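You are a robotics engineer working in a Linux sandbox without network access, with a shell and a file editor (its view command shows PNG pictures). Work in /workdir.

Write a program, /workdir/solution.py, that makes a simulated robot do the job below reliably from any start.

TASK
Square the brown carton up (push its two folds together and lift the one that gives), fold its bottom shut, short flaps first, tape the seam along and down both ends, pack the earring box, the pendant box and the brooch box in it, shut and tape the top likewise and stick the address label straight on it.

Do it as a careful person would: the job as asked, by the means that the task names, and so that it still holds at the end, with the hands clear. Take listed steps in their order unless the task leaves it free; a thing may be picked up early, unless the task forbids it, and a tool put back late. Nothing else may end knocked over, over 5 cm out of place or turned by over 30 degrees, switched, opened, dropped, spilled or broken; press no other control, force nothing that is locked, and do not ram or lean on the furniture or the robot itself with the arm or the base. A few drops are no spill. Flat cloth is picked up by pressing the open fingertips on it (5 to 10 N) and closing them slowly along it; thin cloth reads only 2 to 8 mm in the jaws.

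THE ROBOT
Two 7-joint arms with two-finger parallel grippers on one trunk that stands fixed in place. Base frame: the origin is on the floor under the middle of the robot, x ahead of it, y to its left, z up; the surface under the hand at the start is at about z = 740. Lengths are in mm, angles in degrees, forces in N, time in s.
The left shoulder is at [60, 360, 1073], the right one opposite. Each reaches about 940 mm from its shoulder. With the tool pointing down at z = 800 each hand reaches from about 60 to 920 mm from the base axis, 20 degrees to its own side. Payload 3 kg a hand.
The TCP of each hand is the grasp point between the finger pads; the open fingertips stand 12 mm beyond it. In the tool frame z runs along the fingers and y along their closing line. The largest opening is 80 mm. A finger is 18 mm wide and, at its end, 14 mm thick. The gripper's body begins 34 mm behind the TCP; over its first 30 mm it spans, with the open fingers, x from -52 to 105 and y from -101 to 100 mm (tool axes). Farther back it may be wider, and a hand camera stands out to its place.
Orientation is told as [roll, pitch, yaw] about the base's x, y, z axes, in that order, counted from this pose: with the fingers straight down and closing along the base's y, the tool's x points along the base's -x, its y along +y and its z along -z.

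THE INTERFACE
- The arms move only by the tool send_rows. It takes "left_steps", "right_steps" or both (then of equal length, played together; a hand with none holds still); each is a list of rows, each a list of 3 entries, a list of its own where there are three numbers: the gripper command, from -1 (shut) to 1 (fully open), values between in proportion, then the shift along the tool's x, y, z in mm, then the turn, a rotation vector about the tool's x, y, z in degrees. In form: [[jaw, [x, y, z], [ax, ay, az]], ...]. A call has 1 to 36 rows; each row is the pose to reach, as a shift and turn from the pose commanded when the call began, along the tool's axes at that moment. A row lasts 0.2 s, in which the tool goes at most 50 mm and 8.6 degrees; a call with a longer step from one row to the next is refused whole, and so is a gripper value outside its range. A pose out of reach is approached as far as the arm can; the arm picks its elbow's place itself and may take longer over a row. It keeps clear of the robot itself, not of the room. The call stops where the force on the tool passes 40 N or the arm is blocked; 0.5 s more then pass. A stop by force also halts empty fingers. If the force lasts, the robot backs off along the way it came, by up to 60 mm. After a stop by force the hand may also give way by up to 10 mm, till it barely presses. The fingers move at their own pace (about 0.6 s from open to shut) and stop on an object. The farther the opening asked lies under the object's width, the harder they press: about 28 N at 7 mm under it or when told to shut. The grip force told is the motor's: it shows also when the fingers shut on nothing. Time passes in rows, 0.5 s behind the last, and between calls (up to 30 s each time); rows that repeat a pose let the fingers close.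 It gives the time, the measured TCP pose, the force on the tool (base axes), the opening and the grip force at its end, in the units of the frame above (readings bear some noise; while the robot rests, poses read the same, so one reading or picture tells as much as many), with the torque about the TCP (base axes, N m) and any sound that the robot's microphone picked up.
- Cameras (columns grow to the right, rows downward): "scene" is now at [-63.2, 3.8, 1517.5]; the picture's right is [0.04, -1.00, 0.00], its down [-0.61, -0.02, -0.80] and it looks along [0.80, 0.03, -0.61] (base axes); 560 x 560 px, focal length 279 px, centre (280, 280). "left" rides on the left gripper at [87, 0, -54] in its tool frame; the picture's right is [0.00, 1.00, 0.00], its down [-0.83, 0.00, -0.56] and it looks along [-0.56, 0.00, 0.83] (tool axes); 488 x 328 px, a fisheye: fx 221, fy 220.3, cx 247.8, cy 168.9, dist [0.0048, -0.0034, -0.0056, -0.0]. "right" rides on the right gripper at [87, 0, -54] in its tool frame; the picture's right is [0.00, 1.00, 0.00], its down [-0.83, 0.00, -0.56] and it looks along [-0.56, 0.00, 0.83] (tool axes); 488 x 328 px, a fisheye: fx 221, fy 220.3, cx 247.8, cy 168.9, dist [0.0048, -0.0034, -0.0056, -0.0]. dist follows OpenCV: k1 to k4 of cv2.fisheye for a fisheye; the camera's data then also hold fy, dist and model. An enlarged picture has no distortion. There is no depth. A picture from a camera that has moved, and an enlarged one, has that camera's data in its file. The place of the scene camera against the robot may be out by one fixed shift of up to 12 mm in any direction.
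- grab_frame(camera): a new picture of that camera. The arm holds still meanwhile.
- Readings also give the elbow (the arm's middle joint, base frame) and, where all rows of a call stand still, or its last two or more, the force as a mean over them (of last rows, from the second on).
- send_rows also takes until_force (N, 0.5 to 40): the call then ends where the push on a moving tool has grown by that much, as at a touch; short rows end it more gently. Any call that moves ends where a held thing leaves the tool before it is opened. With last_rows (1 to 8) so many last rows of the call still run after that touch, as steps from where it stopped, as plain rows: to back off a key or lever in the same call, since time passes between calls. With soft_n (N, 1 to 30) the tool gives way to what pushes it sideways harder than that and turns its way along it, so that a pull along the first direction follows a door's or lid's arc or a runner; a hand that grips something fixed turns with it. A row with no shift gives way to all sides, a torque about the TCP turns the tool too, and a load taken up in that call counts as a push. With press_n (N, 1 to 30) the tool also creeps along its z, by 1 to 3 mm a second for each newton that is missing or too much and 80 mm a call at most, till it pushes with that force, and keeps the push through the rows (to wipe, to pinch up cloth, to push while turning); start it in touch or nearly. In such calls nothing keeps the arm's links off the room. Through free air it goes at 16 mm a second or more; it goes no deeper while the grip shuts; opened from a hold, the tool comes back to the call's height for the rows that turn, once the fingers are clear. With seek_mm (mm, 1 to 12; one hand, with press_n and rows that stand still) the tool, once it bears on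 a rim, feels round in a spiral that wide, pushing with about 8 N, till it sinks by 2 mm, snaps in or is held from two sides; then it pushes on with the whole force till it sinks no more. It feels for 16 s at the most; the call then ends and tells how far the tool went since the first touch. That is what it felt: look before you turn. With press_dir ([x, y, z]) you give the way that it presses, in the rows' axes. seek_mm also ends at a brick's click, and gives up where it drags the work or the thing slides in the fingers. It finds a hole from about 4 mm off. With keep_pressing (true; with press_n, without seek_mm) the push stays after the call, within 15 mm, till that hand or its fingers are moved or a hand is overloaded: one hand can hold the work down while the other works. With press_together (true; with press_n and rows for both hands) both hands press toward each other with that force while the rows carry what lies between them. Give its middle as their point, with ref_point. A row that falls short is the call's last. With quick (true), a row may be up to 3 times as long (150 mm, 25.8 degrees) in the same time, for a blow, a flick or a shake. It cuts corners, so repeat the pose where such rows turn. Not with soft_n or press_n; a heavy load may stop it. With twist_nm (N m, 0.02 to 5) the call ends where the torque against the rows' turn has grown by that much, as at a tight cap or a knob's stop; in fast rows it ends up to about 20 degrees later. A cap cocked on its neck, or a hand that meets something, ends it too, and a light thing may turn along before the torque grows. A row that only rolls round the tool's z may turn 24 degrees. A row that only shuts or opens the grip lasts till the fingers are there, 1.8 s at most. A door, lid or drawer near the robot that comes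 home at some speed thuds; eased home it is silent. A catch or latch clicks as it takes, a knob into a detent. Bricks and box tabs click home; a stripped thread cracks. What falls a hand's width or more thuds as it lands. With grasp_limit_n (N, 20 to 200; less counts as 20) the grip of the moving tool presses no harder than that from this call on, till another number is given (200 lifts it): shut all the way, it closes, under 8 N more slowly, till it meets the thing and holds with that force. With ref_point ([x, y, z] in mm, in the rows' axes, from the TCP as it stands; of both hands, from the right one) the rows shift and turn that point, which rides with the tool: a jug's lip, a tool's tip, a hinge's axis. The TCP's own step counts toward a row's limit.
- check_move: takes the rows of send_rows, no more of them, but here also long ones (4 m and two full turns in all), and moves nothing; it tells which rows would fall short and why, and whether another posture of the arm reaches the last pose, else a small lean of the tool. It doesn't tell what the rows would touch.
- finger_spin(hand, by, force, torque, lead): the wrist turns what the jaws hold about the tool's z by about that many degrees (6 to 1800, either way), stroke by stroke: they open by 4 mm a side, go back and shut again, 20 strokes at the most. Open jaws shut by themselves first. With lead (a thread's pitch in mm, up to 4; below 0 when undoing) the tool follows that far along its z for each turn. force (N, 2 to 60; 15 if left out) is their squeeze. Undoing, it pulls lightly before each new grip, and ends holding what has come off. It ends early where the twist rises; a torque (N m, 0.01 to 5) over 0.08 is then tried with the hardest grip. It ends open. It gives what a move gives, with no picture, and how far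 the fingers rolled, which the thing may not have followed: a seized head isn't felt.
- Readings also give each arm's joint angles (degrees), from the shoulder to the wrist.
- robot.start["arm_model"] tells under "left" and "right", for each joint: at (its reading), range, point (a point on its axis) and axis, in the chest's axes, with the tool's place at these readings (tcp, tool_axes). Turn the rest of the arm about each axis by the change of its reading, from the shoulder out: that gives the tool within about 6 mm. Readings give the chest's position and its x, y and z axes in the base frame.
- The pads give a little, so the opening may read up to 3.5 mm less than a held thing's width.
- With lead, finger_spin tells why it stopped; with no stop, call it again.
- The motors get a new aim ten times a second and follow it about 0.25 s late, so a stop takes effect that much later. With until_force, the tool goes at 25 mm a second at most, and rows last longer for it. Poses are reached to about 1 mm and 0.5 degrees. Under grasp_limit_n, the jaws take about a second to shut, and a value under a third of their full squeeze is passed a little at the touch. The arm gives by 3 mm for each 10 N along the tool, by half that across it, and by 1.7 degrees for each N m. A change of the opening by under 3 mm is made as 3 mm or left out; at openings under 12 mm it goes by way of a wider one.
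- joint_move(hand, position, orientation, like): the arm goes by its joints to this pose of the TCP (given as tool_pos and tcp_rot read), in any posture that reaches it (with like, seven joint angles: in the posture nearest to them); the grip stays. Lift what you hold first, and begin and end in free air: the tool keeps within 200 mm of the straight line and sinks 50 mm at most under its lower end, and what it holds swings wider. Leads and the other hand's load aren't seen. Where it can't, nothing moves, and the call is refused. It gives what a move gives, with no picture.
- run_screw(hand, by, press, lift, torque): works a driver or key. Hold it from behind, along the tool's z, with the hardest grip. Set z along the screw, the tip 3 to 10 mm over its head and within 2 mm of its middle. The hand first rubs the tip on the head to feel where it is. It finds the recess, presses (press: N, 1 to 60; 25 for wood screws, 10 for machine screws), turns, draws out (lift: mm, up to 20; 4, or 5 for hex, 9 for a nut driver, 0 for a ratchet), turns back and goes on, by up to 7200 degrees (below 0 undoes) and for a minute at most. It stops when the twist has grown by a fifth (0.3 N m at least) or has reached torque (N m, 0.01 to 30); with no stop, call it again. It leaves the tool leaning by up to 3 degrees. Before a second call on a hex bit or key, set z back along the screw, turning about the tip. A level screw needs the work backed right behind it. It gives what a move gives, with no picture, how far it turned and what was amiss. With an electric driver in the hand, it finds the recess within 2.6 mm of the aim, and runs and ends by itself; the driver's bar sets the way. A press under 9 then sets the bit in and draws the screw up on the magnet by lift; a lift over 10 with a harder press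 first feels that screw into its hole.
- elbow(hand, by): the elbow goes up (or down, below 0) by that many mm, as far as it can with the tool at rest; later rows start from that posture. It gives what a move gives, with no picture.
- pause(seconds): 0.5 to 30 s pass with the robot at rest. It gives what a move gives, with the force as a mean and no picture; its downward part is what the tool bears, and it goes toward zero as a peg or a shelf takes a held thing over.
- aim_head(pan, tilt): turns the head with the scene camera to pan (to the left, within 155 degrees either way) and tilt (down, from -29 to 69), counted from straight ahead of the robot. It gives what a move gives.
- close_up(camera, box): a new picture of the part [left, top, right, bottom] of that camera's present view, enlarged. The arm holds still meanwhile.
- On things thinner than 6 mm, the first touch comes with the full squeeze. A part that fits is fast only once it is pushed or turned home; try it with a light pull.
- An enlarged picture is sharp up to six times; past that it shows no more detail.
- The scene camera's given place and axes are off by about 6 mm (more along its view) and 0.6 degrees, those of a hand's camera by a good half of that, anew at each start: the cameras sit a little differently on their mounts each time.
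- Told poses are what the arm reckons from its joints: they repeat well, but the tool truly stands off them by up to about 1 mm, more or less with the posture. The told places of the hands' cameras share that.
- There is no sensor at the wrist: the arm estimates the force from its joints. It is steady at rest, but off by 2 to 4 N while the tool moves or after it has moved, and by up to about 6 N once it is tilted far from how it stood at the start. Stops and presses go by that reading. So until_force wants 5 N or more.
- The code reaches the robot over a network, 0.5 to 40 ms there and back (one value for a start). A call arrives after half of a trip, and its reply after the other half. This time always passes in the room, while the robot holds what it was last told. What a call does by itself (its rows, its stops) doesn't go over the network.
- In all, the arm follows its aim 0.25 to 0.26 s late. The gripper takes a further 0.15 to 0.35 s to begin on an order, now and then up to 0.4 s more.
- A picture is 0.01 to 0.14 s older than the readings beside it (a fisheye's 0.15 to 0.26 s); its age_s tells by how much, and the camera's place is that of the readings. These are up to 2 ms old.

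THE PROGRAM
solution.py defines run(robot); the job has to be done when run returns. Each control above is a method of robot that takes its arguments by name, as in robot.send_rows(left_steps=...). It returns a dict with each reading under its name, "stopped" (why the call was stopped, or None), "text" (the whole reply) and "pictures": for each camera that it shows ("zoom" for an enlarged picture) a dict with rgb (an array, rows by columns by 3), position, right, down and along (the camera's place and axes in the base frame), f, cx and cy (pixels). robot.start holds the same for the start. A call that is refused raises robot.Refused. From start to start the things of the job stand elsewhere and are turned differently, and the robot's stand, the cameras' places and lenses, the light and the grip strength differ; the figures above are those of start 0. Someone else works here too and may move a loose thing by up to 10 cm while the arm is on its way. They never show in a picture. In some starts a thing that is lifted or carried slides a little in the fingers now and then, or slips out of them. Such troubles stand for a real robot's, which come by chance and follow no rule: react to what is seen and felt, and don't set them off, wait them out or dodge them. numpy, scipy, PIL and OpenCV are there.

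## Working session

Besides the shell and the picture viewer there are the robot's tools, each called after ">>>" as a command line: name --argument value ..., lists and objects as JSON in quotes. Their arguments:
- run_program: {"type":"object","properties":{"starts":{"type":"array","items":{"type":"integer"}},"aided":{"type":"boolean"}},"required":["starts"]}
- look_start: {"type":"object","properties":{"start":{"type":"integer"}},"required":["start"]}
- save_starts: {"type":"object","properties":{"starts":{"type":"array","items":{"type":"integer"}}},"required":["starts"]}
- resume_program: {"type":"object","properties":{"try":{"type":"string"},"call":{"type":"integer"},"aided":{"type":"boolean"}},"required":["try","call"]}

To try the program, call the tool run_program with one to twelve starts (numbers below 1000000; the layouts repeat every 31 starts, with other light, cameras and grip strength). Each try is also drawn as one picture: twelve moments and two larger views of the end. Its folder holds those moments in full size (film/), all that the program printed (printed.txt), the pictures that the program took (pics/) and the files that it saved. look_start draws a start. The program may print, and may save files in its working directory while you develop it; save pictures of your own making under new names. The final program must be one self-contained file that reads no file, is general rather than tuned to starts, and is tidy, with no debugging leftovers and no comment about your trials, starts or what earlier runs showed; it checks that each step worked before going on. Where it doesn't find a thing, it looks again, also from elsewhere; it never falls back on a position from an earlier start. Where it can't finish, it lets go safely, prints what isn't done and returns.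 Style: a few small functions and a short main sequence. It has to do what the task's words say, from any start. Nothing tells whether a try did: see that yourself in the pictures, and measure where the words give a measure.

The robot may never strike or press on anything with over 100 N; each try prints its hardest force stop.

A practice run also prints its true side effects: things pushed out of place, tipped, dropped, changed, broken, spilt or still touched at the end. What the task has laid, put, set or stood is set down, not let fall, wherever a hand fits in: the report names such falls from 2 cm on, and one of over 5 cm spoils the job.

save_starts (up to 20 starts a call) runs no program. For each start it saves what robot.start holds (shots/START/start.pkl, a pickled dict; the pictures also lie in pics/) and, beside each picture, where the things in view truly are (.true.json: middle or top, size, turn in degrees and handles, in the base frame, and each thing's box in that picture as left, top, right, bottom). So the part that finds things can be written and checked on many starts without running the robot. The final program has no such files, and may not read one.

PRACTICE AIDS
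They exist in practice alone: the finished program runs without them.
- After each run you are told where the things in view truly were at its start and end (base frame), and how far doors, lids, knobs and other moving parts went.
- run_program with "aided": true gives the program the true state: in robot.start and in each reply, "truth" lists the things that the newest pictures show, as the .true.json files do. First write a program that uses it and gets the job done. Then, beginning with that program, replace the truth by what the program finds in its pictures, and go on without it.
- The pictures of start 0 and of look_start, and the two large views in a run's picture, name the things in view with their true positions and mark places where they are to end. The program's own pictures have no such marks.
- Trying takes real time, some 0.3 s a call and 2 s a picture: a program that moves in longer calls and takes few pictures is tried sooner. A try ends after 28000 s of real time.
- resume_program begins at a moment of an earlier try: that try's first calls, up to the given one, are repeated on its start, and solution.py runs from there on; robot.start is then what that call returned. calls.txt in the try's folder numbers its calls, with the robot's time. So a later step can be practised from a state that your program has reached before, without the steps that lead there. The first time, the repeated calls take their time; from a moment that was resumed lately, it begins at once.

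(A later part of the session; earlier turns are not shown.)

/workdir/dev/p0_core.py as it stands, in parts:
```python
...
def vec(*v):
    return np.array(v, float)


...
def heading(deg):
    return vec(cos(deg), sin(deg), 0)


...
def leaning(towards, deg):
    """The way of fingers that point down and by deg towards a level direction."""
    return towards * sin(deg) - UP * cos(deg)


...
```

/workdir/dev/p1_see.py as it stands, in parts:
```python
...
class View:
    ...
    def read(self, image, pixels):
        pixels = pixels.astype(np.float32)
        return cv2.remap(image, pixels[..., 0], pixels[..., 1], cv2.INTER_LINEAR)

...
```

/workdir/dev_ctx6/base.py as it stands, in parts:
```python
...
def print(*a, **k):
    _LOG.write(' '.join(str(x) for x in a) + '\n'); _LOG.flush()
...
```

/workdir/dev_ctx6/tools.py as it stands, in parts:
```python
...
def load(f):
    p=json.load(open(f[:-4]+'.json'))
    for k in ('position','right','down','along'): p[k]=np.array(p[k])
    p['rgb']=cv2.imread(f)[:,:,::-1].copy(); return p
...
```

```bash
cd /workdir && cat dev/p2_do.py
```

```text
# ---------------------------------------------------------------- squaring

def drag_flat(arms, flat, goal, spots):
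    """Slides the flat carton, towards the robot first, under the fingertips of each hand at its spot along it."""
    def pressing(at, hand, up=0):
        height, lean = (16.5, 10) if hand == LEFT else (19.5, 0)
        return Pose(at.O + at.X * spots[hand] + UP * (height + up), axes(leaning(at.X, lean), at.X), 60)
    arms.travel({hand: pressing(flat, hand, 20) for hand in spots}, 900)
    arms.move({hand: pressing(flat, hand) for hand in spots}, 4)
    nearer = flat._replace(O=vec(goal.O[0], *flat.O[1:]))
    arms.move({hand: [pressing(nearer, hand), pressing(goal, hand)] for hand in spots}, 10, 2)
    arms.move({hand: pressing(goal, hand, 20) for hand in spots}, 5)


def raise_fold(arms, flat):
    """Pushes the two folds together and lifts the right one, which gives."""
    O, X, Y = flat

    def hands(angle, push):
        lean = np.clip(angle - 20, 0, 42)
        R = axes(leaning(X, lean), X)
        left = O + X * (push - HALF_LENGTH) + UP * (1.5 + lean * .155) - R @ vec(9, 0, 12)
        right = (O + X * (HALF_LENGTH + 9 - push + 2 * HALF_WIDTH * cos(angle) + CARD * sin(angle))
                 + UP * (14 + 2 * HALF_WIDTH * max(0, sin(angle) - .035)))
        return Pose(left, R, 80), Pose(right, axes(-UP, X), 80)
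    left, right = hands(0, -8)
    arms.travel({LEFT: shifted(left, UP * 30), RIGHT: shifted(right, UP * 30)}, 900)
    arms.move({LEFT: left, RIGHT: right}, 10)
    arms.move(both([hands(0, 13)] * 3), 4)
    arms.move(both(hands(a, np.interp(a, [8, 20, 40, 80], [13, 7, 3, 2])) for a in range(4, 77, 4)), 6)
    arms.move({RIGHT: [hands(a, -1)[1] for a in range(68, 19, -8)]}, 10)
    arms.move({RIGHT: shifted(arms.aim[RIGHT], X * 15 + UP * 10), LEFT: shifted(arms.aim[LEFT], UP * 15 - X * 8)}, 10)


def break_creases(arms, flat, rest):
    """Bends the walls past square, so that they spring back less."""
    O, X, Y = flat

    def stop(angle, push=2):
        lean = np.clip(angle - 22, 20, 58)
        R = axes(leaning(X, lean), X)
        height = 2 + max(18 * sin(lean), 61 * sin(lean) - 46 * cos(lean) + 5)
        wall = ((height - CARD) * cos(angle) - CARD) / sin(angle) - HALF_LENGTH
        return Pose(O + X * (wall + push) + UP * height - R @ vec(9, 0, 12), R, 80)

    def straddle(angle, press):
        wall = X * cos(angle) + UP * sin(angle)
        fold = O + X * HALF_LENGTH + UP * CARD + wall * (2 * HALF_WIDTH - press)
        fingers, half = leaning(-X, min(50, 90 - angle / 2)), max(angle, 80) / 2
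        return Pose(fold + fingers * ((18 * cos(half) - CARD) / sin(half) - 12), axes(fingers, -Y), 36)
    grip = straddle(rest, 0)
    arms.travel({RIGHT: shifted(grip, X * 20 + UP * 50), LEFT: shifted(stop(rest), UP * 20 - X * 8)}, 0)
    arms.move({RIGHT: [shifted(grip, X * 15), grip], LEFT: stop(rest, 0)}, 10)
    arms.move(both((stop(a), straddle(a, np.interp(a, [60, 80], [0, 3]))) for a in range(30, 81, 10)), 8, 4)
    arms.move({LEFT: stop(86), RIGHT: straddle(86, 4)}, 4)
    press = 4
    for _ in range(3):      # the table's friction takes over from the left hand
        press += np.clip((24 - arms.force(RIGHT)[2]) / 3, -3, 4)
        arms.move({RIGHT: straddle(86, press)}, 3)
    arms.shift(LEFT, (UP - X) * 30, 10)
    arms.shift(LEFT, UP * 130 - X * 150, 35)
    for a in (95, 105, 115, 125, 135):
        arms.move({RIGHT: straddle(a, np.interp(a, [95, 135], [press, 2]))}, 8, 4)
    arms.move({RIGHT: [straddle(a, -2) for a in range(125, 74, -10)]}, 10, 4)
    arms.shift(RIGHT, (X + UP * .7) * 45, 10)


def both(pairs):
    """Pairs of left and right poses as ways for the two hands."""
    return dict(zip((LEFT, RIGHT), zip(*pairs)))


def palms(left, right, across, slant=0):
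    """Level hands whose fingertips touch two points from either side; across runs from left to right."""
    towards_robot = np.cross(across, UP)
    turns = [axes(way * cos(slant) - towards_robot * sin(slant), towards_robot) for way in (across, -across)]
    return [Pose(point - R @ vec(9 * (slant > 0), 0, 12), R, 16) for point, R in zip((left, right), turns)]


def roll_over(arms, across, middle, lift, goal):
    """Lifts what the hands squeeze, turns its near side up and sets its middle down at goal."""
    held = arms.aim[LEFT], arms.aim[RIGHT]

    def carried(angle, at, gap=0):
        Q = turn(across, -angle)
        return [Pose(at + Q @ (p - middle - R[:, 2] * gap), Q @ R, jaw) for p, R, jaw in held]
    top, over = middle + UP * lift, vec(goal[0], goal[1], middle[2] + lift)
    arms.move(both([carried(0, top)] + [carried(90 * k, top + (over - top) * k) for k in np.arange(1, 19) / 18]), 12)
    arms.move(both([carried(90, goal + UP * 8)]), 12)
    arms.move(both([carried(90, goal), carried(90, goal, 12)]), 3)
    arms.move(both([carried(90, goal, 40)]), 12)


def stand_up(arms, flat, rest, goal):
    """Squeezes the lying sleeve square and stands it on its top flaps."""
    O, X, Y = flat

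    def squeeze(angle, push):
        wall, out = X * cos(angle) + UP * sin(angle), X * sin(angle) - UP * cos(angle)
        left = O + UP * CARD - X * (HALF_LENGTH - push) + wall * 97 - out * CARD - UP * 21.5
        right = O + UP * CARD + X * (HALF_LENGTH - push) + wall * 143 + out * CARD - UP * 21.5
        return palms(left + UP * 43, right, X)
    left, right = squeeze(rest, -35)
    arms.travel({LEFT: left, RIGHT: right}, 930)
    arms.move(both([squeeze(rest, -5)]), 15)
    arms.move(both([squeeze(rest, 1)] + [squeeze(a, 2) for a in np.linspace(rest, 90, 5)[1:]] + [squeeze(90, 8)]), 4)
    roll_over(arms, X, O + UP * (CARD + HALF_WIDTH), 85, vec(*goal, RIM_BOTTOM_UP - HALF_HEIGHT + 1))


def flip(arms, carton):
    """Turns the carton from bottom up to upright, in two quarter turns by its long walls."""
    O, X, Y = carton
    end, wall = HALF_LENGTH + CARD, HALF_WIDTH + CARD
    middle = vec(O[0], O[1], RIM_BOTTOM_UP - HALF_HEIGHT)
    on_end = vec(O[0] + 35, O[1], TABLE + end)
    upright = vec(O[0], O[1], RIM_UPRIGHT - HALF_HEIGHT)
    for start, grip, lift, goal in ((middle, middle, 65, on_end), (on_end, on_end - X * 30 + UP * 10, 40, upright)):
        def squeeze(push):
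            return palms(grip + Y * (wall - push), grip - Y * (wall - push), -Y, 20)
        arms.travel(dict(zip((LEFT, RIGHT), squeeze(-35))), 900)
        arms.move(both([squeeze(-5)]), 15)
        arms.move(both([squeeze(7)]), 3)
        roll_over(arms, -Y, start, lift, goal + UP * .5)


# ------------------------------------------------------------------- flaps

def folding(crease, inwards, camera, angle, radius, lean, jaw, finger=1):
    """The pose in which the leading (1) or trailing (-1) fingertip holds a flap at an angle from upright."""
    fingers = leaning(inwards, lean)
    closing = inwards * cos(lean) + UP * sin(lean)
    outer = UP * sin(angle) - inwards * cos(angle)
    tip = crease + radius * (inwards * sin(angle) + UP * cos(angle)) + outer * (CARD + 6.75 * abs(closing @ outer))
    return Pose(tip - closing * finger * (jaw / 2 + 6.75) - fingers * 12, axes(fingers, camera), jaw)


def fold_short_flaps(arms, carton, furthest=174):
    """Both at once, far past level, from where they spring back to level. The seam lies across the table."""
    O, X, Y = carton

    def hands(angle):
        return [folding(O + end * HALF_LENGTH - UP * 3.9, -end, -Y, angle, 38, min(45, (190 - angle) * .7), 64)
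                for end in (-X, X)]
    left, right = hands(-25)
    arms.travel({LEFT: shifted(left, UP * 40 - X * 45), RIGHT: shifted(right, UP * 40 + X * 45)}, O[2] + 110)
    arms.move(both([(left, right)]), 20)
    arms.move(both(hands(a) for a in [*range(0, 161, 10), furthest, furthest]), 5, 4)
    arms.move(both(hands(a) for a in range(150, 69, -20)), 6, 4)
    arms.move({LEFT: shifted(arms.aim[LEFT], UP * 80 - X * 50), RIGHT: shifted(arms.aim[RIGHT], UP * 80 + X * 50)})


def spread_long_flaps(arms, carton):
    """Bends both long flaps outwards, to let a hand in. The seam points ahead."""
    O, X, Y = carton

    def hands(angle):
        return [folding(O + side * (HALF_WIDTH + CARD), side, -X, angle, 56, -35, 56, -1) for side in (Y, -Y)]
    left, right = hands(-8)
    arms.travel({LEFT: shifted(left, UP * 45), RIGHT: shifted(right, UP * 45)}, O[2] + 130)
    arms.move(both([(left, right)]), 12)
    arms.move(both(hands(a) for a in range(0, 101, 10)), 6)
    arms.move({hand: shifted(arms.aim[hand], UP * 110) for hand in SIDE}, 12)


def fold_long_flaps(arms, carton, spread):
    """Both at once, to level; they spring back half way. The seam points ahead."""
    O, X, Y = carton

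    def hands(angle):
        return [folding(O + side * HALF_WIDTH + X * 15, -side, -X, angle, 45, 48, 70) for side in (Y, -Y)]
    left, right = hands(-spread - 22)
    arms.travel({LEFT: shifted(left, (UP + Y) * 45), RIGHT: shifted(right, (UP - Y) * 45)}, O[2] + 110)
    arms.move(both([(left, right)]), 15)
    arms.move(both(hands(a) for a in [*np.arange(-spread, 91, 10), 98]), 6)
    arms.move(both(hands(a) for a in (75, 55, 35)), 10)
    arms.move({LEFT: shifted(arms.aim[LEFT], (UP + Y) * 45), RIGHT: shifted(arms.aim[RIGHT], (UP - Y) * 45)})


def swivel(arms, carton, flaps, goal):
    """Pinches the flap that is to face left and slides the carton to goal."""
    sides = [-carton.Y, carton.X, carton.Y, -carton.X]
    across = int(abs(goal.X[1]) > .7)
    n = max((across, across + 2), key=lambda n: sides[n] @ heading(135))
    along = UP * cos(flaps[n]) - sides[n] * sin(flaps[n])
    crease = carton.O + sides[n] * ((HALF_WIDTH, HALF_LENGTH)[across] + CARD / 2) - UP * 3.9 * across
    pinch = Pose(crease + along * 66, axes(-along, np.cross(sides[n], UP)), 44)
    arms.travel({LEFT: shifted(pinch, along * 45)}, carton.O[2] + 120)
    arms.move({LEFT: pinch}, 12)
    check(1 < arms.grip(LEFT, 0) < 6, 'the flap is not between the fingers')
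    angle, way = wrap(bearing(-goal.X if across else goal.Y) - bearing(sides[n])), []
    for k in np.arange(1, 25) / 24:
        Q, middle = turn(UP, angle * k), carton.O + (goal.O - carton.O) * k
        way.append(Pose(middle + Q @ (pinch.p - carton.O) + UP * min(1, 12 * (1 - k)), Q @ pinch.R, 0))
    arms.move({LEFT: way}, 10)
    arms.grip(LEFT, 30)
    arms.shift(LEFT, Q @ along * 45)


# ---------------------------------------------------- taking, putting down

def take(arms, hand, pose, jaw, width):
    """Goes down to a pose and shuts the fingers to jaw on a thing of that width."""
    arms.move({hand: shifted(pose, UP * 35)}, 20)
    arms.move({hand: pose}, 5, until_force=10)
    check(abs(arms.grip(hand, jaw) - width) < 4 and arms.holding[hand], 'the fingers hold nothing of the right width')
    arms.source[hand] = pose
    arms.shift(hand, UP * 15, 8)


def put_down(arms, hand, pose, height):
    shut = pose._replace(jaw=arms.aim[hand].jaw)
    arms.move({hand: arms.route(hand, shifted(shut, UP * 25), height)}, 25)
    arms.attempt({hand: shifted(shut, UP * .5)}, 5, until_force=10)
    arms.grip(hand, pose.jaw)
    arms.shift(hand, UP * 70)


# ------------------------------------------------------------------ taping

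def slide_gun(arms, grip, by):
    """Draws the lying gun nearer, or pushes it back, by the end of its handle."""
    end = shifted(grip, grip.R[:, 0] * 85)
    take(arms, RIGHT, end, 0, 22)
    put_down(arms, RIGHT, shifted(end, grip.R[:, 0] * by), 0)


def gun_at(carton, x, z, tilt, y=0):
    """The right hand's pose with the gun's roller x along the seam and z over the shut flaps."""
    O, X, Y = carton
    handle = UP * cos(tilt) - X * sin(tilt)
    return Pose(O + X * x + Y * y + UP * (z + 2) + handle * 182 + np.cross(Y, handle) * 36, axes(Y, handle), 0)


def hold_long_flaps(arms, carton):
    """The left fingers get astride both long flaps and press them down."""
    O, X, Y = carton

    def astride(angle, press=0):
        return Pose(O - X * 80 + UP * (12 + CARD + 60 * cos(angle) - press), axes(-UP, -X),
                    min(80, 2 * (HALF_WIDTH - 60 * sin(angle) + CARD * cos(angle))))
    arms.travel({LEFT: astride(30, -25)}, O[2] + 110)
    arms.move({LEFT: [astride(a) for a in range(30, 91, 4)] + [astride(90, 10)]}, 5)
    check(arms.force(LEFT)[2] < 26, 'the long flaps do not go down')


def tape_seam(arms, carton):
    """Up the far end, along the seam and down the near end, while the left hand holds the flaps down."""
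    O, X, Y = carton

    def gun(*at):
        return gun_at(carton, *at)
    arms.move({RIGHT: [gun(60, 20, 0, -200), gun(134, 0, -10, -110), gun(134, -42, -10)]}, 25)
    arms.move({RIGHT: gun(114, -42, -10)}, 4)
    arms.move({RIGHT: [gun(115, -35, -10), gun(115, -3, -10)]}, 4)
    arms.move({RIGHT: [gun(112, 3, -6), gun(106, 7, -1), gun(98, 8, 3), gun(40, 9, 3)]}, 4, 3)
    arms.shift(LEFT, UP * 30, 6)
    arms.shift(LEFT, Y * 170 + UP * 20, 35)
    arms.move({RIGHT: [gun(10, 9, 15), gun(-100, 9, 15), gun(-105, 8, 45)]}, 6, 5)
    R = axes(leaning(-Y, 30), Y)
    hold = Pose(O + X * 30 + Y * 45 + UP * 2 - R @ vec(-9, 0, 12), R, 80)
    arms.move({LEFT: [shifted(hold, UP * 50), shifted(hold, UP * 8)]}, 20)
    arms.move({LEFT: shifted(hold, -UP * 6)}, 4)
    arms.move({RIGHT: [gun(-112, 9, 50), gun(-120, 8, 55), gun(-126, 2, 60), gun(-128, -6, 62), gun(-127, -14, 62),
                       gun(-121, -14, 62), gun(-121, -41, 62)]}, 4, 3)
    arms.move({RIGHT: gun(-122, -41, 40)}, 4, 3)
    arms.move({RIGHT: gun(-160, -41, 40)}, 4)
    arms.move({RIGHT: gun(-160, -35, 30, -150), LEFT: shifted(hold, UP * 50)}, 15)


# --------------------------------------------------------------- labelling

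def pinching(tip, along, slope, jaw):
    """Fingers one above the other that point along a level way and slope down to tip."""
    fingers = leaning(along, 90 - slope)
    return Pose(tip - fingers * 12, axes(fingers, np.cross(UP, along)), jaw)


def take_label(arms, label):
    """Pinches the end that overhangs the feeder and peels the label off."""
    tip = label.O - label.X * 42

    def at(back, up, jaw):
        return pinching(tip - label.X * back + UP * up, label.X, 42, jaw)
    arms.travel({LEFT: at(40, 50, 34)}, 960)
    arms.move({LEFT: [at(30, 8, 34), at(0, 2, 34)]}, 8)
    arms.attempt({LEFT: [at(0, 2 + k, 34 - 4.25 * k) for k in range(1, 9)]})     # it may come off with a jerk
    arms.grip(LEFT, 0)
    arms.move({LEFT: [at(2, 30, 0), at(12, 55, 0), at(35, 100, 0)]}, 5)


def lay_label(arms, carton):
    """Sets the label's free end on the left flap and lays the rest down, while the right hand holds the carton."""
    O, X, Y = carton
    end = O + UP * 2 + X * 57 + Y * 33

    def at(rise, slope, above=0, jaw=0):
        return pinching(end + (UP * sin(rise) - X * cos(rise)) * 98 + UP * above, X, slope, jaw)
    hold = Pose(O + X * 70 - Y * 45 + UP * 4 - leaning(Y, 30) * 12, axes(leaning(Y, 30), X), 0)
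    arms.travel({LEFT: at(42, 30, 25), RIGHT: shifted(hold, UP * 15)}, 1000)
    arms.move({RIGHT: shifted(hold, -UP * 6)}, 4)
    arms.move({LEFT: [at(42, 30), at(30, 30), at(18, 38), at(9, 45)]}, 5, 3)
    arms.holding[LEFT] = False
    arms.move({LEFT: at(9, 45, 5, 14)}, 1)
    arms.shift(LEFT, -X * 40, 3)
    arms.move({hand: shifted(arms.aim[hand], UP * 60) for hand in SIDE}, 10)


def dab_label(arms, label):
    """Presses the label on all over with the right fingertips."""
    def at(x, up, jaw):
        return Pose(label.O + label.X * x + UP * (12 + up), axes(-UP, -label.X), jaw)
    arms.travel({RIGHT: at(46, 15, 0)}, 950)
    for jaw, way in ((0, 1), (22, -1), (44, 1)):
        arms.move({RIGHT: [at(x * way, up, jaw) for x in np.linspace(46, -46, 6) for up in (6, -5, -5, -5, 6)]}, 8)
    arms.shift(RIGHT, UP * 50)
```

```bash
cd /workdir && cat dev/p3_box.py dev/p4_job.py
```

```text
# ------------------------------------------------------------------- boxes

CUBE_EDGES = np.array([p for p in product(np.linspace(-1, 1, 7), repeat=3) if np.sort(np.abs(p))[1] == 1])
CARRIES = [Grip(hand, quarter, tilt, 6 - tilt / 8) for hand, tilt, quarter in product(SIDE, (0, 25, 45), range(4))]
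PULLS = (0, 10), (2, 10), (0, 42), (1, 35), (3, 35)     # the camera's quarter and the fingers' tilt


def box_shape(name, at):
    size = BOXES[name].size
    return cuboid_shape(size, TABLE + size[2], *at)


def feeder_shape(label):
    return np.vstack([cuboid_shape(size, FEEDER_TOP, *(label.O + label.X * behind)[:2], bearing(label.X))
                      for size, behind in (((122, 120, 75), 26), ((114, 76, 20), 0))])


def region(x0, x1, y0, y1, top=TABLE + 30):
    return cuboid_shape((x1 - x0, y1 - y0, 300), top, (x0 + x1) / 2, (y0 + y1) / 2, 0)


def gap(one, other):
    """The least distance between two shapes up to 20 mm, below 0 where they overlap."""
    other = other[(distance(other, one[:, 3]).T < np.linalg.norm(one[:, 4], axis=1) + 20).any(axis=1)]
    return min(distance(a, (CUBE_EDGES * b[:, None, 4] @ b[:, :3] + b[:, None, 3]).reshape(-1, 3)).min(initial=20)
               for a, b in ((one, other), (other, one)))


def on_box(name, at, grip, slack=22, up=0):
    """The hand's pose at a box, its fingers slack mm wider than the box."""
    size, camera = BOXES[name].size, heading(at[2] + 90 * grip.quarter)
    return Pose(vec(*at[:2], TABLE + size[2] + up - grip.depth),
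                axes(leaning(camera, grip.tilt), camera), size[1 - grip.quarter % 2] + slack)


def within_reach(hand, pose):
    wrist = pose.p - pose.R[:, 2] * 210 - vec(60, SIDE[hand] * 360, 1073)
    twist = SIDE[hand] * (swing_and_twist(hand, pose.R)[3] - bearing(wrist))
    return np.linalg.norm(wrist) < 785 and -15 < twist < 280


def pulling(name, at, grip, up):
    """Shut fingers that lean away from their shoulder, their tips up mm over the box's lid."""
    away = bearing(at[:2] - (60, SIDE[grip.hand] * 360))
    R = axes(leaning(heading(away), grip.tilt), heading(away + 90 * grip.quarter))
    lowest = vec(-9, -13.5, -12) * np.sign(R[2].round(2))
    return Pose(vec(*at[:2], TABLE + BOXES[name].size[2] + up) - heading(away) * 12 - R @ lowest, R, 0)


class Places:
    """Where the carton is worked on: far enough onto the table not to tip, and within both hands' reach."""

    def __init__(self, table, gun):
        x, further = table.front + 100, table.front - 530
        y = max(-180 + .8 * further, gun.p[1] + max(0, 110 * gun.R[1, 0]) + 390)
        self.flat = place(x - 10, y, -90)
        self.across = place(x + 10, y, -90, RIM_BOTTOM_UP)
        self.ahead = partial(place, x, y, -4 - further / 6)
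        self.packing = place(x - 38, -98 + 1.4 * further, -90, RIM_UPRIGHT)

    def packing_zone(self):
        x, y, _ = self.packing.O
        return region(0, x + 85, y - 145, y + 115)

    def work_zone(self, flat):
        """What has to be free of boxes: the way of the flat carton, the work places and the left hand's room."""
        x, y, _ = self.flat.O
        ways = [lying_shape(at, flat.O[1] + (y - flat.O[1]) * k, bearing(flat.X) * (1 - k) - 90 * k)
                for at, k in ((flat.O[0], 0), (x, 0), (x, .5))]
        lean = self.ahead().Y[0]
        return np.vstack([*ways, region(0, x + 145, -600, y + 125), region(0, x + 110 + 180 * lean, y, y + 200),
                          region(0, x + 60, y, y + 250), region(0, self.packing.O[0] + 145, y, self.packing.O[1] + 145)])


class Layout:
    """Plans how to get the boxes out of a zone and to where they can be picked up for packing."""

    def __init__(self, arms, table, feeder, carton, packing, zone, first):
        self.arms, self.table, self.zone, self.first = arms, table, zone, first
        fixed = [feeder, region(table.front + 400, 1200, -600, 600, 1000)]
        self.now = np.vstack([*fixed, carton])
        self.later = np.vstack([*fixed, standing_shape(RIM_UPRIGHT, *packing.O[:2], -90, 0, -46, 0, -46, 0)])

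    def possible(self, name, at, grips, obstacles):
        """Those of the grips that the box fits into, that touch nothing else and that the arm can reach."""
        for grip in grips:
            pose, lifted = on_box(name, at, grip), on_box(name, at, grip, up=50)
            if pose.jaw <= 80 and within_reach(grip.hand, pose):
                shapes = [hand_shape(pose), hand_shape(lifted), moved(box_shape(name, at), np.eye(3), UP * 50)]
                if gap(np.vstack(shapes), obstacles) > 6 and self.arms.reaches(grip.hand, [shifted(pose, UP * 100), pose]):
                    yield grip

    def at_packing(self, name, boxes):
        """What will stand about when it is this box's turn to be packed."""
        order = list(BOXES)
        return np.vstack([self.later] + [box_shape(other, boxes[other]) for other in order[order.index(name) + 1:]
                                         if other in boxes])

    def packing_grips(self, name, boxes):
        grips = [Grip(LEFT, quarter, PACKING_TILT, 4 * (name != next(iter(BOXES)))) for quarter in (0, 2, 1, 3)]
        return self.possible(name, boxes[name], grips, self.at_packing(name, boxes))

    def fault(self, name, boxes):
        """0 for a box that is ready to be packed, 1 if it can be readied in its turn, 2 if not, 3 in the zone.

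        3 more if it has to be moved now and no grip can get at it.
        """
        at = boxes[name]
        if gap(box_shape(name, at), self.zone) < 0:
            fault = 3
        elif any(self.packing_grips(name, boxes)):
            return 0
        elif name != self.first and any(self.possible(name, at, CARRIES, self.at_packing(name, boxes))):
            return 1
        else:
            fault = 2
        return fault + 3 * (not any(self.carrying_grips(name, boxes)))

    def faults(self, boxes):
        return sum(self.fault(name, boxes) for name in boxes)

    def obstacles(self, name, boxes):
        return np.vstack([self.now] + [box_shape(*other) for other in boxes.items() if other[0] != name])

    def spots(self, name, boxes):
        """Free places and turns for a box, those with room about them and far to the left first."""
        front, left = self.table
        taken = np.vstack([self.obstacles(name, boxes), self.zone, region(0, 1200, left, 900), region(0, front, -600, 900)])
        grid = np.array([(x, y, TABLE + 15) for x in range(front + 40, 830, 10) for y in range(left - 40, -60, -10)])
        room = distance(taken, grid).min(axis=1)
        for n in np.argsort(-np.minimum(room, 42) - grid[:, 1] / 20 + grid[:, 0] / 200):
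            turned = (vec(*grid[n, :2], yaw) for yaw in (0, 90, 180, 270, 45, 135, 225, 315) if room[n] > 32)
            yield from (at for at in turned if gap(box_shape(name, at), taken) > 10)

    def carrying_grips(self, name, boxes):
        return self.possible(name, boxes[name], CARRIES, self.obstacles(name, boxes))

    def carries(self, boxes, perfect):
        """Each box, grip and new place that lessen the faults, or leave none that the box has a part in."""
        faults = self.faults(boxes)
        for name in boxes:
            grips = list(self.carrying_grips(name, boxes))
            without = self.faults({other: at for other, at in boxes.items() if other != name})
            for to in self.spots(name, boxes) if grips and without < faults else ():
                for grip in self.possible(name, to, grips, self.obstacles(name, boxes)):
                    if self.faults({**boxes, name: to}) > (without if perfect else faults - 1):
                        break
                    yield Move(carry_box, name, grip, to), [on_box(name, at, grip, up=up)
                                                            for at in (boxes[name], to) for up in (80, 0, 80)]

    def pulls(self, boxes, names, most):
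        """Each way to press on one of the named boxes and slide it that leaves at most so many faults, the best first."""
        found = []
        for far, name, way in product((70, 35), names, (150, 180, 120, 210, 90, 240)):
            path, obstacles = boxes[name] + np.linspace(0, far, 5)[:, None] * heading(way), self.obstacles(name, boxes)
            if (path[-1][0] > self.table.front + 50 and path[-1][1] < self.table.left - 50
                    and gap(np.vstack([box_shape(name, at) for at in path[1:]]), obstacles) > 2):
                faults = self.faults({**boxes, name: path[-1]})
                for (quarter, tilt), hand in product(PULLS if faults <= most else (), SIDE):
                    grip = Grip(hand, quarter, tilt, 0)
                    hands = [pulling(name, at, grip, 0) for at in path]
                    if within_reach(hand, hands[0]) and gap(np.vstack([*map(hand_shape, hands)]), obstacles) > 5:
                        found.append((faults, Move(pull_box, name, grip, path[-1]), [shifted(hands[0], UP * 80), *hands]))
        yield from (pull[1:] for pull in sorted(found, key=lambda pull: pull[0]))

    def next_move(self, boxes):
        """The best move that the arm can make, or None."""
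        faults, walled_in = self.faults(boxes), [name for name, at in boxes.items() if self.fault(name, {name: at}) > 3]
        for kind in (self.pulls(boxes, walled_in, faults + 1), self.carries(boxes, True), self.carries(boxes, False),
                     self.pulls(boxes, boxes, faults - 1)) if faults else ():
            for move, way in islice(kind, 25):
                if self.arms.reaches(move.grip.hand, way):
                    return move
        return None

    def plan(self, boxes):
        """The moves that leave the fewest faults, over all orders of taking the boxes."""
        plans = [(self.faults(boxes), [])]
        for order in permutations(boxes):
            state, moves = {name: boxes[name] for name in order}, []
            while len(moves) < 8 and (move := self.next_move(state)):
                state[move.name] = move.to
                moves.append(move)
            if not self.faults(state):
                return moves
            plans.append((self.faults(state), moves))
        return min(plans, key=lambda plan: (plan[0], len(plan[1])))[1]


def take_box(arms, eyes, name, at, grip):
    """Looks again from just above the box, takes it and lifts it off the table."""
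    arms.travel({grip.hand: on_box(name, at, grip, up=60)}, 980)
    at = eyes.box_below(grip.hand, name, at)
    pose = on_box(name, at, grip)
    take(arms, grip.hand, pose, pose.jaw - 24.5, pose.jaw - 23)


def carry_box(arms, eyes, name, at, grip, to):
    take_box(arms, eyes, name, at, grip)
    put_down(arms, grip.hand, on_box(name, to, grip), 870)


def pull_box(arms, eyes, name, at, grip, to):
    """Slides a box that no grip can get at along the table, under the fingertips."""
    arms.travel({grip.hand: pulling(name, at, grip, 50)}, 980)
    eyes.box_below(grip.hand, name, at)
    arms.move({grip.hand: pulling(name, at, grip, 12)}, 15)
    arms.move({grip.hand: pulling(name, at, grip, -3)}, 3)
    arms.move({grip.hand: [pulling(name, to, grip, -3), pulling(name, to, grip, 40)]}, 8)


def lower_in(arms, carton, name, grip):
    """Stacks the held box in the middle of the carton, clear of the short flaps' sweep. The seam lies across."""
    floor = TABLE + CARD + sum(BOXES[other].size[2] for other in list(BOXES)[:list(BOXES).index(name)])
    at = vec(*(carton.O - carton.Y * 10)[:2], bearing(-carton.Y) - 90 * grip.quarter)

    def hand(bottom, slack=-2.5):
        return on_box(name, at, grip, slack, bottom - TABLE)
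    arms.move({LEFT: arms.route(LEFT, hand(RIM_UPRIGHT + 40), RIM_UPRIGHT + 125)}, 25)
    arms.move({LEFT: hand(floor + 25)}, 10, until_force=12)
    arms.attempt({LEFT: hand(floor + 1.5)}, 4, until_force=10)
    arms.grip(LEFT, hand(floor, 14).jaw)
    arms.move({LEFT: hand(RIM_UPRIGHT + 60, 14)}, 12)


# --------------------------------------------------------------------- job

def near(carton, goal, mm, degrees):
    return np.linalg.norm(carton.O - goal.O) < mm and abs(wrap(bearing(carton.X) - bearing(goal.X), 180)) < degrees


class Job:
    """The steps. Each begins and ends with the hands parked and the carton just seen."""

    def __init__(self, robot):
        self.arms = Arms(robot)
        self.eyes = Eyes(self.arms)
        self.carton = place(700, -200, -90)     # the middle of the first search
        self.angles = [2]                       # of its walls while it lies, then of its upper flaps
        self.places = None
        self.boxes = dict.fromkeys(BOXES, vec(0, 0, 0))     # those still on the table
        self.gun_drawn = 0

    def do(self, step):
        """Tries a step until its checks hold."""
        for tries_left in range(4, -1, -1):
            try:
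                return step()
            except (Stopped, self.arms.robot.Refused):
                self.let_go()
                if not tries_left:
                    raise
                self.look()

    def let_go(self):
        """Backs both hands off, puts what they carry back where it was and parks them."""
        arms = self.arms
        for hand in SIDE:
            if hand not in arms.source or arms.now[hand + '_gripper_force'] < 3 or arms.width(hand) < 10:
                arms.grip(hand, arms.width(hand) + 12)
            arms.attempt({hand: shifted(arms.aim[hand], -arms.aim[hand].R[:, 2] * 50)}, 8)
        for hand, pose in list(arms.source.items()):
            put_down(arms, hand, pose, 1000)
        arms.park()

    def look(self, carton=None, angles=None):
        """Parks the hands and finds the carton, which is expected as given or as last seen."""
        self.arms.park()
        carton = carton or self.carton
        find = self.eyes.lying if carton.O[2] == TABLE else self.eyes.standing
        self.carton, self.angles = find(carton, self.angles if angles is None else angles)

    def look_round(self):
        self.look()
        check(self.eyes.calibrate(self.carton), 'the cameras do not agree')
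        self.eyes.find_table()
        self.eyes.label()
        self.places = Places(self.eyes.table, self.eyes.gun())
        self.look()

    def arrange_boxes(self, zone):
        """Moves boxes until none is in the zone and each can be picked up for packing."""
        for _ in range(12):
            for name, at in self.eyes.boxes(self.boxes).items():
                off = at - self.boxes[name]
                if np.hypot(*off[:2]) > 4 or abs(wrap(off[2], 90)) > 5:     # less is noise, which must not change the plan
                    self.boxes[name] = at
            layout = Layout(self.arms, self.eyes.table, self.eyes.feeder, carton_shape(self.carton, self.angles),
                            self.places.packing, zone, next(iter(self.boxes)))
            moves = layout.plan(self.boxes)
            if not moves:
                return layout
            act, name, grip, to = moves[0]
            act(self.arms, self.eyes, name, self.boxes[name], grip, to)
            self.boxes[name] = to
            self.look()
        raise Stopped('the boxes do not come out of the way')

    def make_room(self):
        self.arrange_boxes(self.places.work_zone(self.carton if self.carton.O[2] == TABLE else self.places.flat))

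    def bring_near(self):
        """One hand fetches the flat carton, two set it straight."""
        goal = self.places.flat
        for spots, mm, degrees in (({RIGHT: 75}, 25, 90), ({LEFT: -75, RIGHT: 190}, 8, 3)):
            if not near(self.carton, goal, mm, degrees):
                self.make_room()
                drag_flat(self.arms, self.carton, goal, spots)
                self.look(goal)
            check(near(self.carton, goal, mm + 5, degrees + 1), 'the flat carton does not follow the fingers')

    def open_up(self):
        self.make_room()
        if self.angles[0] < 15:
            raise_fold(self.arms, self.carton)
            self.look()
        check(self.angles[0] > 15, 'the fold does not rise')

    def square_up(self):
        if self.angles[0] < 58:
            break_creases(self.arms, self.carton, self.angles[0])
            self.look()
        check(self.angles[0] > 58, 'the walls spring back')

    def stand(self):
        self.make_room()
        stand_up(self.arms, self.carton, self.angles[0], self.places.across.O[:2])
        self.look(self.places.across, [0] * 4)

    def shut_short_flaps(self):
        fold_short_flaps(self.arms, self.carton)
        self.look(None, [self.angles[0], 88, self.angles[2], 88])
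        check(min(self.angles[1::2]) > 78, 'the short flaps spring back')

    def turn_to(self, goal):
        swivel(self.arms, self.carton, self.angles, goal)
        self.look(goal, [np.mean(self.angles[::2]), np.mean(self.angles[1::2])] * 2)
        check(near(self.carton, goal, 20, 6), 'the carton does not turn')

    def turn_seam_ahead(self):
        self.turn_to(self.places.ahead(self.carton.O[2]))

    def shut_long_flaps(self):
        fold_long_flaps(self.arms, self.carton, max(0, -min(self.angles[::2])))
        self.look(None, [42, 90, 42, 90])
        check(min(self.angles[::2]) > 33, 'the long flaps spring back')

    def tape(self):
        arms, home = self.arms, self.eyes.gun()
        if not within_reach(RIGHT, home):
            slide_gun(arms, home, 95)
            self.gun_drawn += 95
            home = self.eyes.gun()
        aside = Pose(vec(620, home.p[1], 1000), DOWN, 0)
        take(arms, RIGHT, home, 0, 22)
        arms.move({RIGHT: aside}, 25)
        self.carton, self.angles = self.eyes.standing(self.carton, self.angles)
        hold_long_flaps(arms, self.carton)
        tape_seam(arms, self.carton)
        arms.move({RIGHT: aside}, 25)
        put_down(arms, RIGHT, home, 0)
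        arms.park()
        check(self.eyes.tape_length(self.carton) > 30, 'the tape does not run along the seam and down the end')
        self.look(None, [])

    def push_gun_back(self):
        if self.gun_drawn:
            slide_gun(self.arms, self.eyes.gun(), -self.gun_drawn)
            self.arms.park()

    def turn_upright(self):
        self.make_room()
        flip(self.arms, self.carton)
        self.look(self.carton._replace(O=vec(*self.carton.O[:2], RIM_UPRIGHT)), [0] * 4)

    def open_wide(self):
        spread_long_flaps(self.arms, self.carton)
        self.look(None, [-46, 0, -46, 0])
        check(max(self.angles[::2]) < -35, 'the long flaps spring back')

    def turn_for_packing(self):
        self.make_room()
        self.turn_to(self.places.packing)

    def pack(self, name):
        if not near(self.carton, self.places.packing, 20, 6):
            self.turn_for_packing()
        grip = next(self.arrange_boxes(self.places.packing_zone()).packing_grips(name, self.boxes), None)
        if not grip:
            self.turn_seam_ahead()
            raise Stopped(f'the {name} cannot be got at')
        take_box(self.arms, self.eyes, name, self.boxes[name], grip)
        self.arms.shift(LEFT, UP * 190, 25)
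        self.carton, self.angles = self.eyes.standing(self.carton, self.angles)
        lower_in(self.arms, self.carton, name, grip)
        del self.boxes[name]
        self.look()

    def put_label_on(self):
        if not self.eyes.label_on(self.carton):
            take_label(self.arms, self.eyes.label())
            lay_label(self.arms, self.carton)
            self.look()
            check(self.eyes.label_on(self.carton), 'the label is not on the carton')

    def press_label(self):
        label = self.eyes.label_on(self.carton)
        check(label, 'the label is not on the carton')
        dab_label(self.arms, label)
        self.look()
        label = self.eyes.label_on(self.carton)
        if not (label and near(label, self.carton, 60, 5)):
            raise Failed('the label does not lie straight on the carton')


def run(robot):
    job = Job(robot)
    shut = [job.shut_short_flaps, job.turn_seam_ahead, job.shut_long_flaps]
    stages = {'square the carton up': [job.look_round, job.bring_near, job.open_up, job.square_up, job.stand],
              'fold the bottom shut': shut,
              'tape the bottom': [job.tape],
              'pack the boxes': [job.turn_upright, job.open_wide, *(partial(job.pack, name) for name in BOXES)],
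              'fold the top shut': shut,
              'tape the top': [job.tape, job.push_gun_back],
              'stick the label on': [job.put_label_on, job.press_label]}
    for n, steps in enumerate(stages.values()):
        try:
            for step in steps:
                job.do(step)
        except (Failed, robot.Refused) as trouble:
            print(f'Stopped because {trouble}. Not done:', ', '.join(list(stages)[n:]))
            with suppress(Failed, robot.Refused):
                job.let_go()
            return
    print('The carton is packed, taped and labelled.')
```

```bash
cd /workdir && cat dev/aid.py dev/e30.py brief.py; ls runs | tail -30
```

```text
# ------------------------------------------------------------ dev only
import json, pickle, sys, time
_LOG = open('log.txt', 'a')
def log(*a):
    _LOG.write(' '.join(str(x) for x in a) + '\n'); _LOG.flush()
np.set_printoptions(precision=1, suppress=True, linewidth=200)
_SH = {'bottom': 'b', 'top': 't', 'left': 'L', 'right': 'R', 'front': 'F', 'back': 'B', 'flap': '', 'wall': 'w', 'brown': '', 'carton': ''}
def truth(r):
    T = r.get('truth', []); T = T['things'] if isinstance(T, dict) else T
    return {t['name']: t for t in T}
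class Counted:
    def __init__(s, robot): s._r = robot; s.n = 0; s.start = robot.start; s.Refused = robot.Refused; s.last = robot.start; s.heard = ''
    def __getattr__(s, name):
        f = getattr(s._r, name)
        def g(**k):
            r = f(**k); s.n += 1
            if 'truth' in r: s.last = r
            s.heard += ''.join(l.replace('heard:', '') for l in r['text'].split('\n') if 'heard' in l)
            return r
        return g
_R = [None]; _KEPT = []; _SHARES = []
def state(arms):
    T = truth(arms.robot.last)
    a = ' '.join(sorted(''.join(_SH.get(w, w) for w in n.split()) + '=%d' % t['now'] for n, t in T.items() if 'now' in t and abs(t['now']) > 1.5 and not ('bottom' in n and abs(t['now'] - 90) < 1.5) and 'back wall' not in n and 'right wall' not in n))
    c = ['%s:%d,%d,%d/%d/%d' % (n[:3], *t['centre'], t['yaw'], t.get('tilt') or 0) for n, t in T.items() if n in ('brown carton', 'address label', 'red tape gun', *BOXES)]
    return ' '.join([*[f"{h[0]}F{arms.force(h).round().astype(int)}w{arms.width(h):.0f}".replace('  ', ' ').replace('[ ', '[') for h in SIDE], a, *c])
def after(owner, name):
    def deco(post):
        f = getattr(owner, name)
        def g(*a, **k):
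            try: r = f(*a, **k)
            except Failed as e:
                post(e, *a, **k); raise
            post(r, *a, **k); return r
        g.__name__ = name; setattr(owner, name, g)
    return deco
@after(Arms, 'attempt')
def _(r, arms, *a, **k):
    fr = sys._getframe(2)
    while fr.f_code.co_name in ('move', 'shift', 'travel', 'g', 'attempt'): fr = fr.f_back
    log('#%d' % arms.robot.n, '%s:%d' % (fr.f_code.co_name, fr.f_lineno - fr.f_code.co_firstlineno), state(arms), 'HEARD' + arms.robot.heard if arms.robot.heard else '', 'STOP ' + r if r else ''); arms.robot.heard = ''
def keep(eyes, camera, view):
    _KEPT.append(dict(n=eyes.robot.n, camera=camera, picture=view.picture, error=view.error.copy(), hand=None if camera == 'scene' else tuple(eyes.arms.measured(camera, eyes.arms.width(camera))), truth=truth(eyes.robot.last), told=[]))
after(Eyes, 'head')(lambda v, eyes, *a: keep(eyes, 'scene', v))
after(Eyes, 'hand')(lambda v, eyes, hand: keep(eyes, hand, v))
_refine = refine
def refine(*a, **k):
    r = _refine(*a, **k); _SHARES.append('%.2f' % r[1]); return r
def told(what, pose, rim=None):
    if not _KEPT: return
    T = _KEPT[-1]['truth']; err = ''; sh = ','.join(_SHARES); _SHARES.clear()
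    if pose is None or isinstance(pose, Exception): return log('   see #%d' % _R[0].n, what, 'NONE', sh, pose)
    _KEPT[-1]['told'].append((what, pose, sh, rim))
    t = T.get(what) or (T.get('brown carton') if what in ('lying', 'standing') else None)
    if t:
        c = vec(*t['centre'][:2]); yaw = t['yaw'] + 90 * (what in ('pendant box', 'address label'))
        if what == 'standing':
            n = heading(t['yaw'] + 90)[:2]; c = c + n * 76.75 * np.sign((pose[:2] - c) @ n)
        err = 'err %s' % np.r_[pose[:2] - c, wrap(pose[2] - yaw, 90 if 'ear' in what else 180)]
    log('   see #%d' % _R[0].n, _KEPT[-1]['camera'][0], what, pose.round().astype(int), sh, err)
def _pl(p, more=()): return np.r_[p.O[:2], bearing(p.X), list(more)]
def _bad(r): return r is None or isinstance(r, Exception)
after(Eyes, 'lying')(lambda r, *a: told('lying', r if _bad(r) else _pl(*r)))
after(Eyes, 'standing')(lambda r, e, g, *a: told('standing', r if _bad(r) else _pl(*r), g.O[2]))
after(Eyes, 'box')(lambda r, e, v, n: told(n, r))
after(Eyes, 'box_below')(lambda r, e, h, n, g: told(n, r))
after(Eyes, 'label')(lambda r, *a: told('address label', r if _bad(r) else _pl(r)))
after(Eyes, 'label_on')(lambda r, *a: told('address label', r if _bad(r) else _pl(r)))
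after(Eyes, 'tape_length')(lambda r, *a: log('   tape', r))
after(Eyes, 'gun_below')(lambda r, *a: told('red tape gun', r if _bad(r) else np.r_[(r.p - r.R[:, 0] * 38 + np.cross(UP, -r.R[:, 0]) * 15.5)[:2], bearing(-r.R[:, 0])]))
after(Eyes, 'calibrate')(lambda r, e, *a: (log('   calibrated', r, *_SHARES, *[x.round(1).tolist() for x in e.errors.values()]), _SHARES.clear()))
def dump():
    pickle.dump(_KEPT, open('views.pkl', 'wb'))
if 'Job' in globals():
    after(Layout, 'plan')(lambda r, lay, boxes: log('   plan', [lay.fault(n, boxes) for n in boxes], *['%s %s %s%d/%d %s;' % (m.act.__name__[:4], m.name[:3], m.grip.hand[0], m.grip.quarter, m.grip.tilt, m.to.astype(int)) for m in r]))
    after(Job, 'look_round')(lambda r, j: log('   table', j.eyes.table, j.places and j.places.flat.O))
    _let_go = Job.let_go
    def let_go(job):
        log('TROUBLE', sys.exc_info()[1], state(job.arms)); job.eyes.head(vec(680, -100, 800), 450); _let_go(job)
    Job.let_go = let_go
    _do = Job.do
    def do(job, step):
        log('== #%d' % job.arms.robot.n, getattr(step, '__name__', None) or step.args, 't=%d' % job.arms.now['t'], time.strftime('%H:%M:%S')); return _do(job, step)
    Job.do = do
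    _run = run
    def run(robot):
        _R[0] = Counted(robot)
        try: _run(_R[0])
        finally: log('== end', time.strftime('%H:%M:%S')); dump()

def run(robot):
    _R[0] = r = Counted(robot); job = Job(r); arms, eyes = job.arms, job.eyes
    arms.park(); home = eyes.gun()
    def gun():
        t = truth(r.last)['red tape gun']; return t
    def trial(u, dz=0, **opt):
        t = gun(); a = heading(t['yaw']); w = np.cross(UP, a); h = vec(*t['handles'][0])
        p = h + a * (228.5 + u) + UP * dz
        g = Pose(p, axes(-UP, -a), 40)
        arms.move({RIGHT: shifted(g, UP * 45)}, 20); arms.attempt({RIGHT: g}, 5, until_force=10); f0 = arms.force(RIGHT); t0 = vec(*arms.now['right_ft_torque'])
        arms.aim[RIGHT] = arms.aim[RIGHT]._replace(jaw=0); arms.attempt({RIGHT: [arms.aim[RIGHT]] * 8}, **opt); arms.holding[RIGHT] = True
        z = arms.measured(RIGHT, 0).p
        arms.shift(RIGHT, UP * 15, 8); arms.shift(RIGHT, UP * 60, 25); arms.now.update(r.pause(seconds=1)); 
        print(u, dz, opt, 'grip %.1f w %.1f' % (arms.now['right_gripper_force'], arms.width(RIGHT)), 'tilt', gun()['tilt'], 'F', arms.force(RIGHT) - f0, 'T', np.round((vec(*arms.now['right_ft_torque']) - t0) * 100), 'vision u', round((home.p - h) @ a - 228.5, 1), z.round(1))
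        put_down(arms, RIGHT, g, 0); eyes.hand(RIGHT)
    for u in (-172, -177, -182, -190, -200): trial(u)
    trial(-190, -5); trial(-190, 5); trial(-190, grasp_limit_n=70); trial(-190, grasp_limit_n=200)
    dump()
import sys,re
"""brief log: hides good sightings and quiet moves; -v REGEX shows more"""
args=sys.argv[1:]; extra=None
if args[0]=='-v': extra=args[1]; args=args[2:]
for d in args:
    print('#####',d); step=[]
    def flush():
        if step: print(' '.join(step)); step.clear()
    for l in open(d+'/log.txt'):
        l=re.sub(r'  +',' ',l.rstrip()).replace('[ ','[')
        show=extra and re.search(extra,l)
        if l.startswith('=='):
            p=l.split(); step.append(p[1]+' '+re.sub(r"[(',]",'',p[2])+(' '+p[-1] if p[1] in('#0','end') else '')); continue
        m=re.match(r' see #\d+ \w (.*?) \[(.*?)\] ?([\d.,]*) ?(err \[(.*)\])?',l)
        if m and not show:
            e=[abs(float(x)) for x in m[5].split()] if m[5] else [0,0,0]; w=m[1]; sh=[float(x) for x in m[3].split(',') if x] or [1]
            lim={'standing':(6.5,2.5,.6),'lying':(3,1.5,.66),'red tape gun':(10,3,0)}.get(w,(3.6,2,.76))
            if (max(e[:2])<lim[0] and e[2]<lim[1] or 'lying' in w and '#2 ' in l) and max(sh)>=lim[2] and (len(sh)==1 or w not in('standing',)): continue
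        if l.startswith('#') and not show:
            F=[abs(int(x)) for g in re.findall(r'F\[(.*?)\]',l) for x in g.split()]
            if max(F)<31 and not re.search('STOP|snap|thud|crack',l): continue
            if 'STOP' not in l and max(F)<31: l=l.split(' lF')[0]+' '+l[l.find('HEARD'):]
        if 'calibrated True' in l: l=l[:22]
        flush(); print(l[:260])
    flush(); print(open(d+'/printed.txt').read()[-600:])
059_start49
059_start54
060_start36
060_start37
060_start43
060_start45
060_start46
060_start47
060_start59
060_start60
060_start63
060_start71
060_start80
060_start85
061_start100
061_start101
061_start102
061_start107
061_start116
061_start122
061_start93
061_start94
061_start95
061_start96
061_start97
061_start99
062_start107
062_start93
063_start107
063_start43
```

```bash
cd /workdir && cat runs/063_start107/printed.txt runs/063_start43/printed.txt | cut -c1-200; python3 - <<'E'
import json,glob,numpy as np
exec(open('dev/p0_core.py').read())
for s in range(31):
    f=glob.glob(f'shots/{s}/**/*scene*.true.json',recursive=True)[0]
    T=json.load(open(f)); T=T['things'] if isinstance(T,dict) else T
    g=[t for t in T if t['name']=='red tape gun'][0]
    a=heading(g['yaw']); p=vec(*g['handles'][0])+a*(228.5-182)
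    out=[]
    for pitch in (0,15):
        w=p-leaning(a,pitch)*210-vec(60,-360,1073); out.append(round(np.linalg.norm(w)))
    print(s,p.round(),round(g['yaw']),out)
E
```

```text
-172 0 {} grip 20.3 w 22.1 tilt 18 F [-0.5  2.5 -7.7] T [ -4.   1. -17.] vision u -176.3 [ 779.2 -624.4  768.6]
-177 0 {} grip 19.6 w 22.1 tilt 18 F [-0.5 -0.5 -4.5] T [ 0. 31. 20.] vision u -177.3 [ 775.1 -624.8  768.7]
-182 0 {} grip 20.0 w 22.1 tilt 19 F [-0.8 -0.1 -3.5] T [-10.  19.   8.] vision u -177.3 [ 770.1 -625.3  768.9]
-190 0 {} grip 19.6 w 22.1 tilt 23 F [-1.1 -0.1 -1.8] T [-21. -29.  -2.] vision u -179.2 [ 764.4 -627.   769.2]
-200 0 {} grip 19.5 w 22.1 tilt 21 F [-0.9 -0.3 -0.9] T [-12.  11. -10.] vision u -180.2 [ 755.4 -627.7  769.1]
-190 -5 {} grip 20.2 w 22.1 tilt 22 F [ 0.   1.3 -6.4] T [-44.  35. -22.] vision u -181.1 [ 766.5 -628.1  764. ]
-190 5 {} grip 20.2 w 22.1 tilt 22 F [ 1.7  0.3 -5.2] T [-25.   0.  32.] vision u -182.1 [ 767.5 -628.7  774. ]
-190 0 {'grasp_limit_n': 70} grip 20.1 w 22.1 tilt 22 F [ 1.5 -1.1 -3.3] T [ 3. 19. 10.] vision u -183.0 [ 768.6 -629.   769.1]
-190 0 {'grasp_limit_n': 200} grip 20.4 w 22.1 tilt 23 F [-1.2 -0.5 -4.3] T [-12.   2.  -6.] vision u -184.9 [ 770.3 -629.6  769.3]
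-172 0 {} grip 26.9 w 22.0 tilt 1 F [-1.6  1.7 -1.1] T [-16.  12.   0.] vision u -183.1 [ 775.1 -526.7  768.5]
Traceback (most recent call last):
  File "solution.py", line 1538, in run
    for u in (-172, -177, -182, -190, -200): trial(u)
                                             ~~~~~^^^
  File "solution.py", line 1535, in trial
    arms.shift(RIGHT, UP * 15, 8); arms.shift(RIGHT, UP * 60, 25); arms.now.update(r.pause(seconds=1));
                                   ~~~~~~~~~~^^^^^^^^^^^^^^^^^^^^
  File "solution.py", line 195, in shift
    self.move({hand: shifted(self.aim[hand], by)}, speed)
    ~~~~~~~~~^^^^^^^^^^^^^^^^^^^^^^^^^^^^^^^^^^^^^^^^^^^^
  File "solution.py", line 192, in move
    raise Stopped('a move was stopped: ' + stopped)
<run_path>.Stopped: a move was stopped: stopped in row 3 (right hand): the held thing left the tool; the commanded pose is now the measured one
0 [ 681. -565.  769.] 8 [661, 614]
1 [ 723. -509.  769.] 10 [686, 638]Traceback (most recent call last):
  File "<stdin>", line 6, in <module>
IndexError: list index out of range
```

```bash
cd /workdir && ls shots/2 shots/2/* | head -20; python3 - <<'E'
import json,glob,numpy as np
exec(open('dev/p0_core.py').read())
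for s in range(31):
    gs=[]
    for f in glob.glob(f'shots/{s}/**/*.true.json',recursive=True):
        T=json.load(open(f)); T=T['things'] if isinstance(T,dict) else T
        gs+=[t for t in T if t['name']=='red tape gun']
    if not gs: print(s,'none'); continue
    g=gs[0]
    a=heading(g['yaw']); p=vec(*g['handles'][0])+a*(228.5-182)
    out=[]
    for pitch in (0,15):
        w=p-leaning(a,pitch)*210-vec(60,-360,1073); out.append(round(np.linalg.norm(w)))
    print(s,p.round(),round(g['yaw']),out)
E
```

```text
shots/2/start.pkl

shots/2:
pics
start.pkl

shots/2/pics:
000_left.json
000_left.png
000_left.true.json
000_right.json
000_right.png
000_right.true.json
000_scene.json
000_scene.png
000_scene.true.json
0 [ 681. -565.  769.] 8 [661, 614]
1 [ 723. -509.  769.] 10 [686, 638]
2 none
3 none
4 none
5 none
6 [ 706. -646.  769.] 10 [712, 670]
7 none
8 none
9 none
10 none
11 [ 708. -635.  769.] -1 [711, 662]
12 none
13 [ 706. -546.  769.] 10 [679, 632]
14 none
15 none
16 none
17 [ 733. -536.  769.] 8 [702, 654]
18 none
19 [ 718. -522.  769.] 13 [684, 638]
20 none
21 none
22 none
23 none
24 none
25 [ 722. -545.  769.] 7 [694, 646]
26 none
27 none
28 none
29 none
30 none
```

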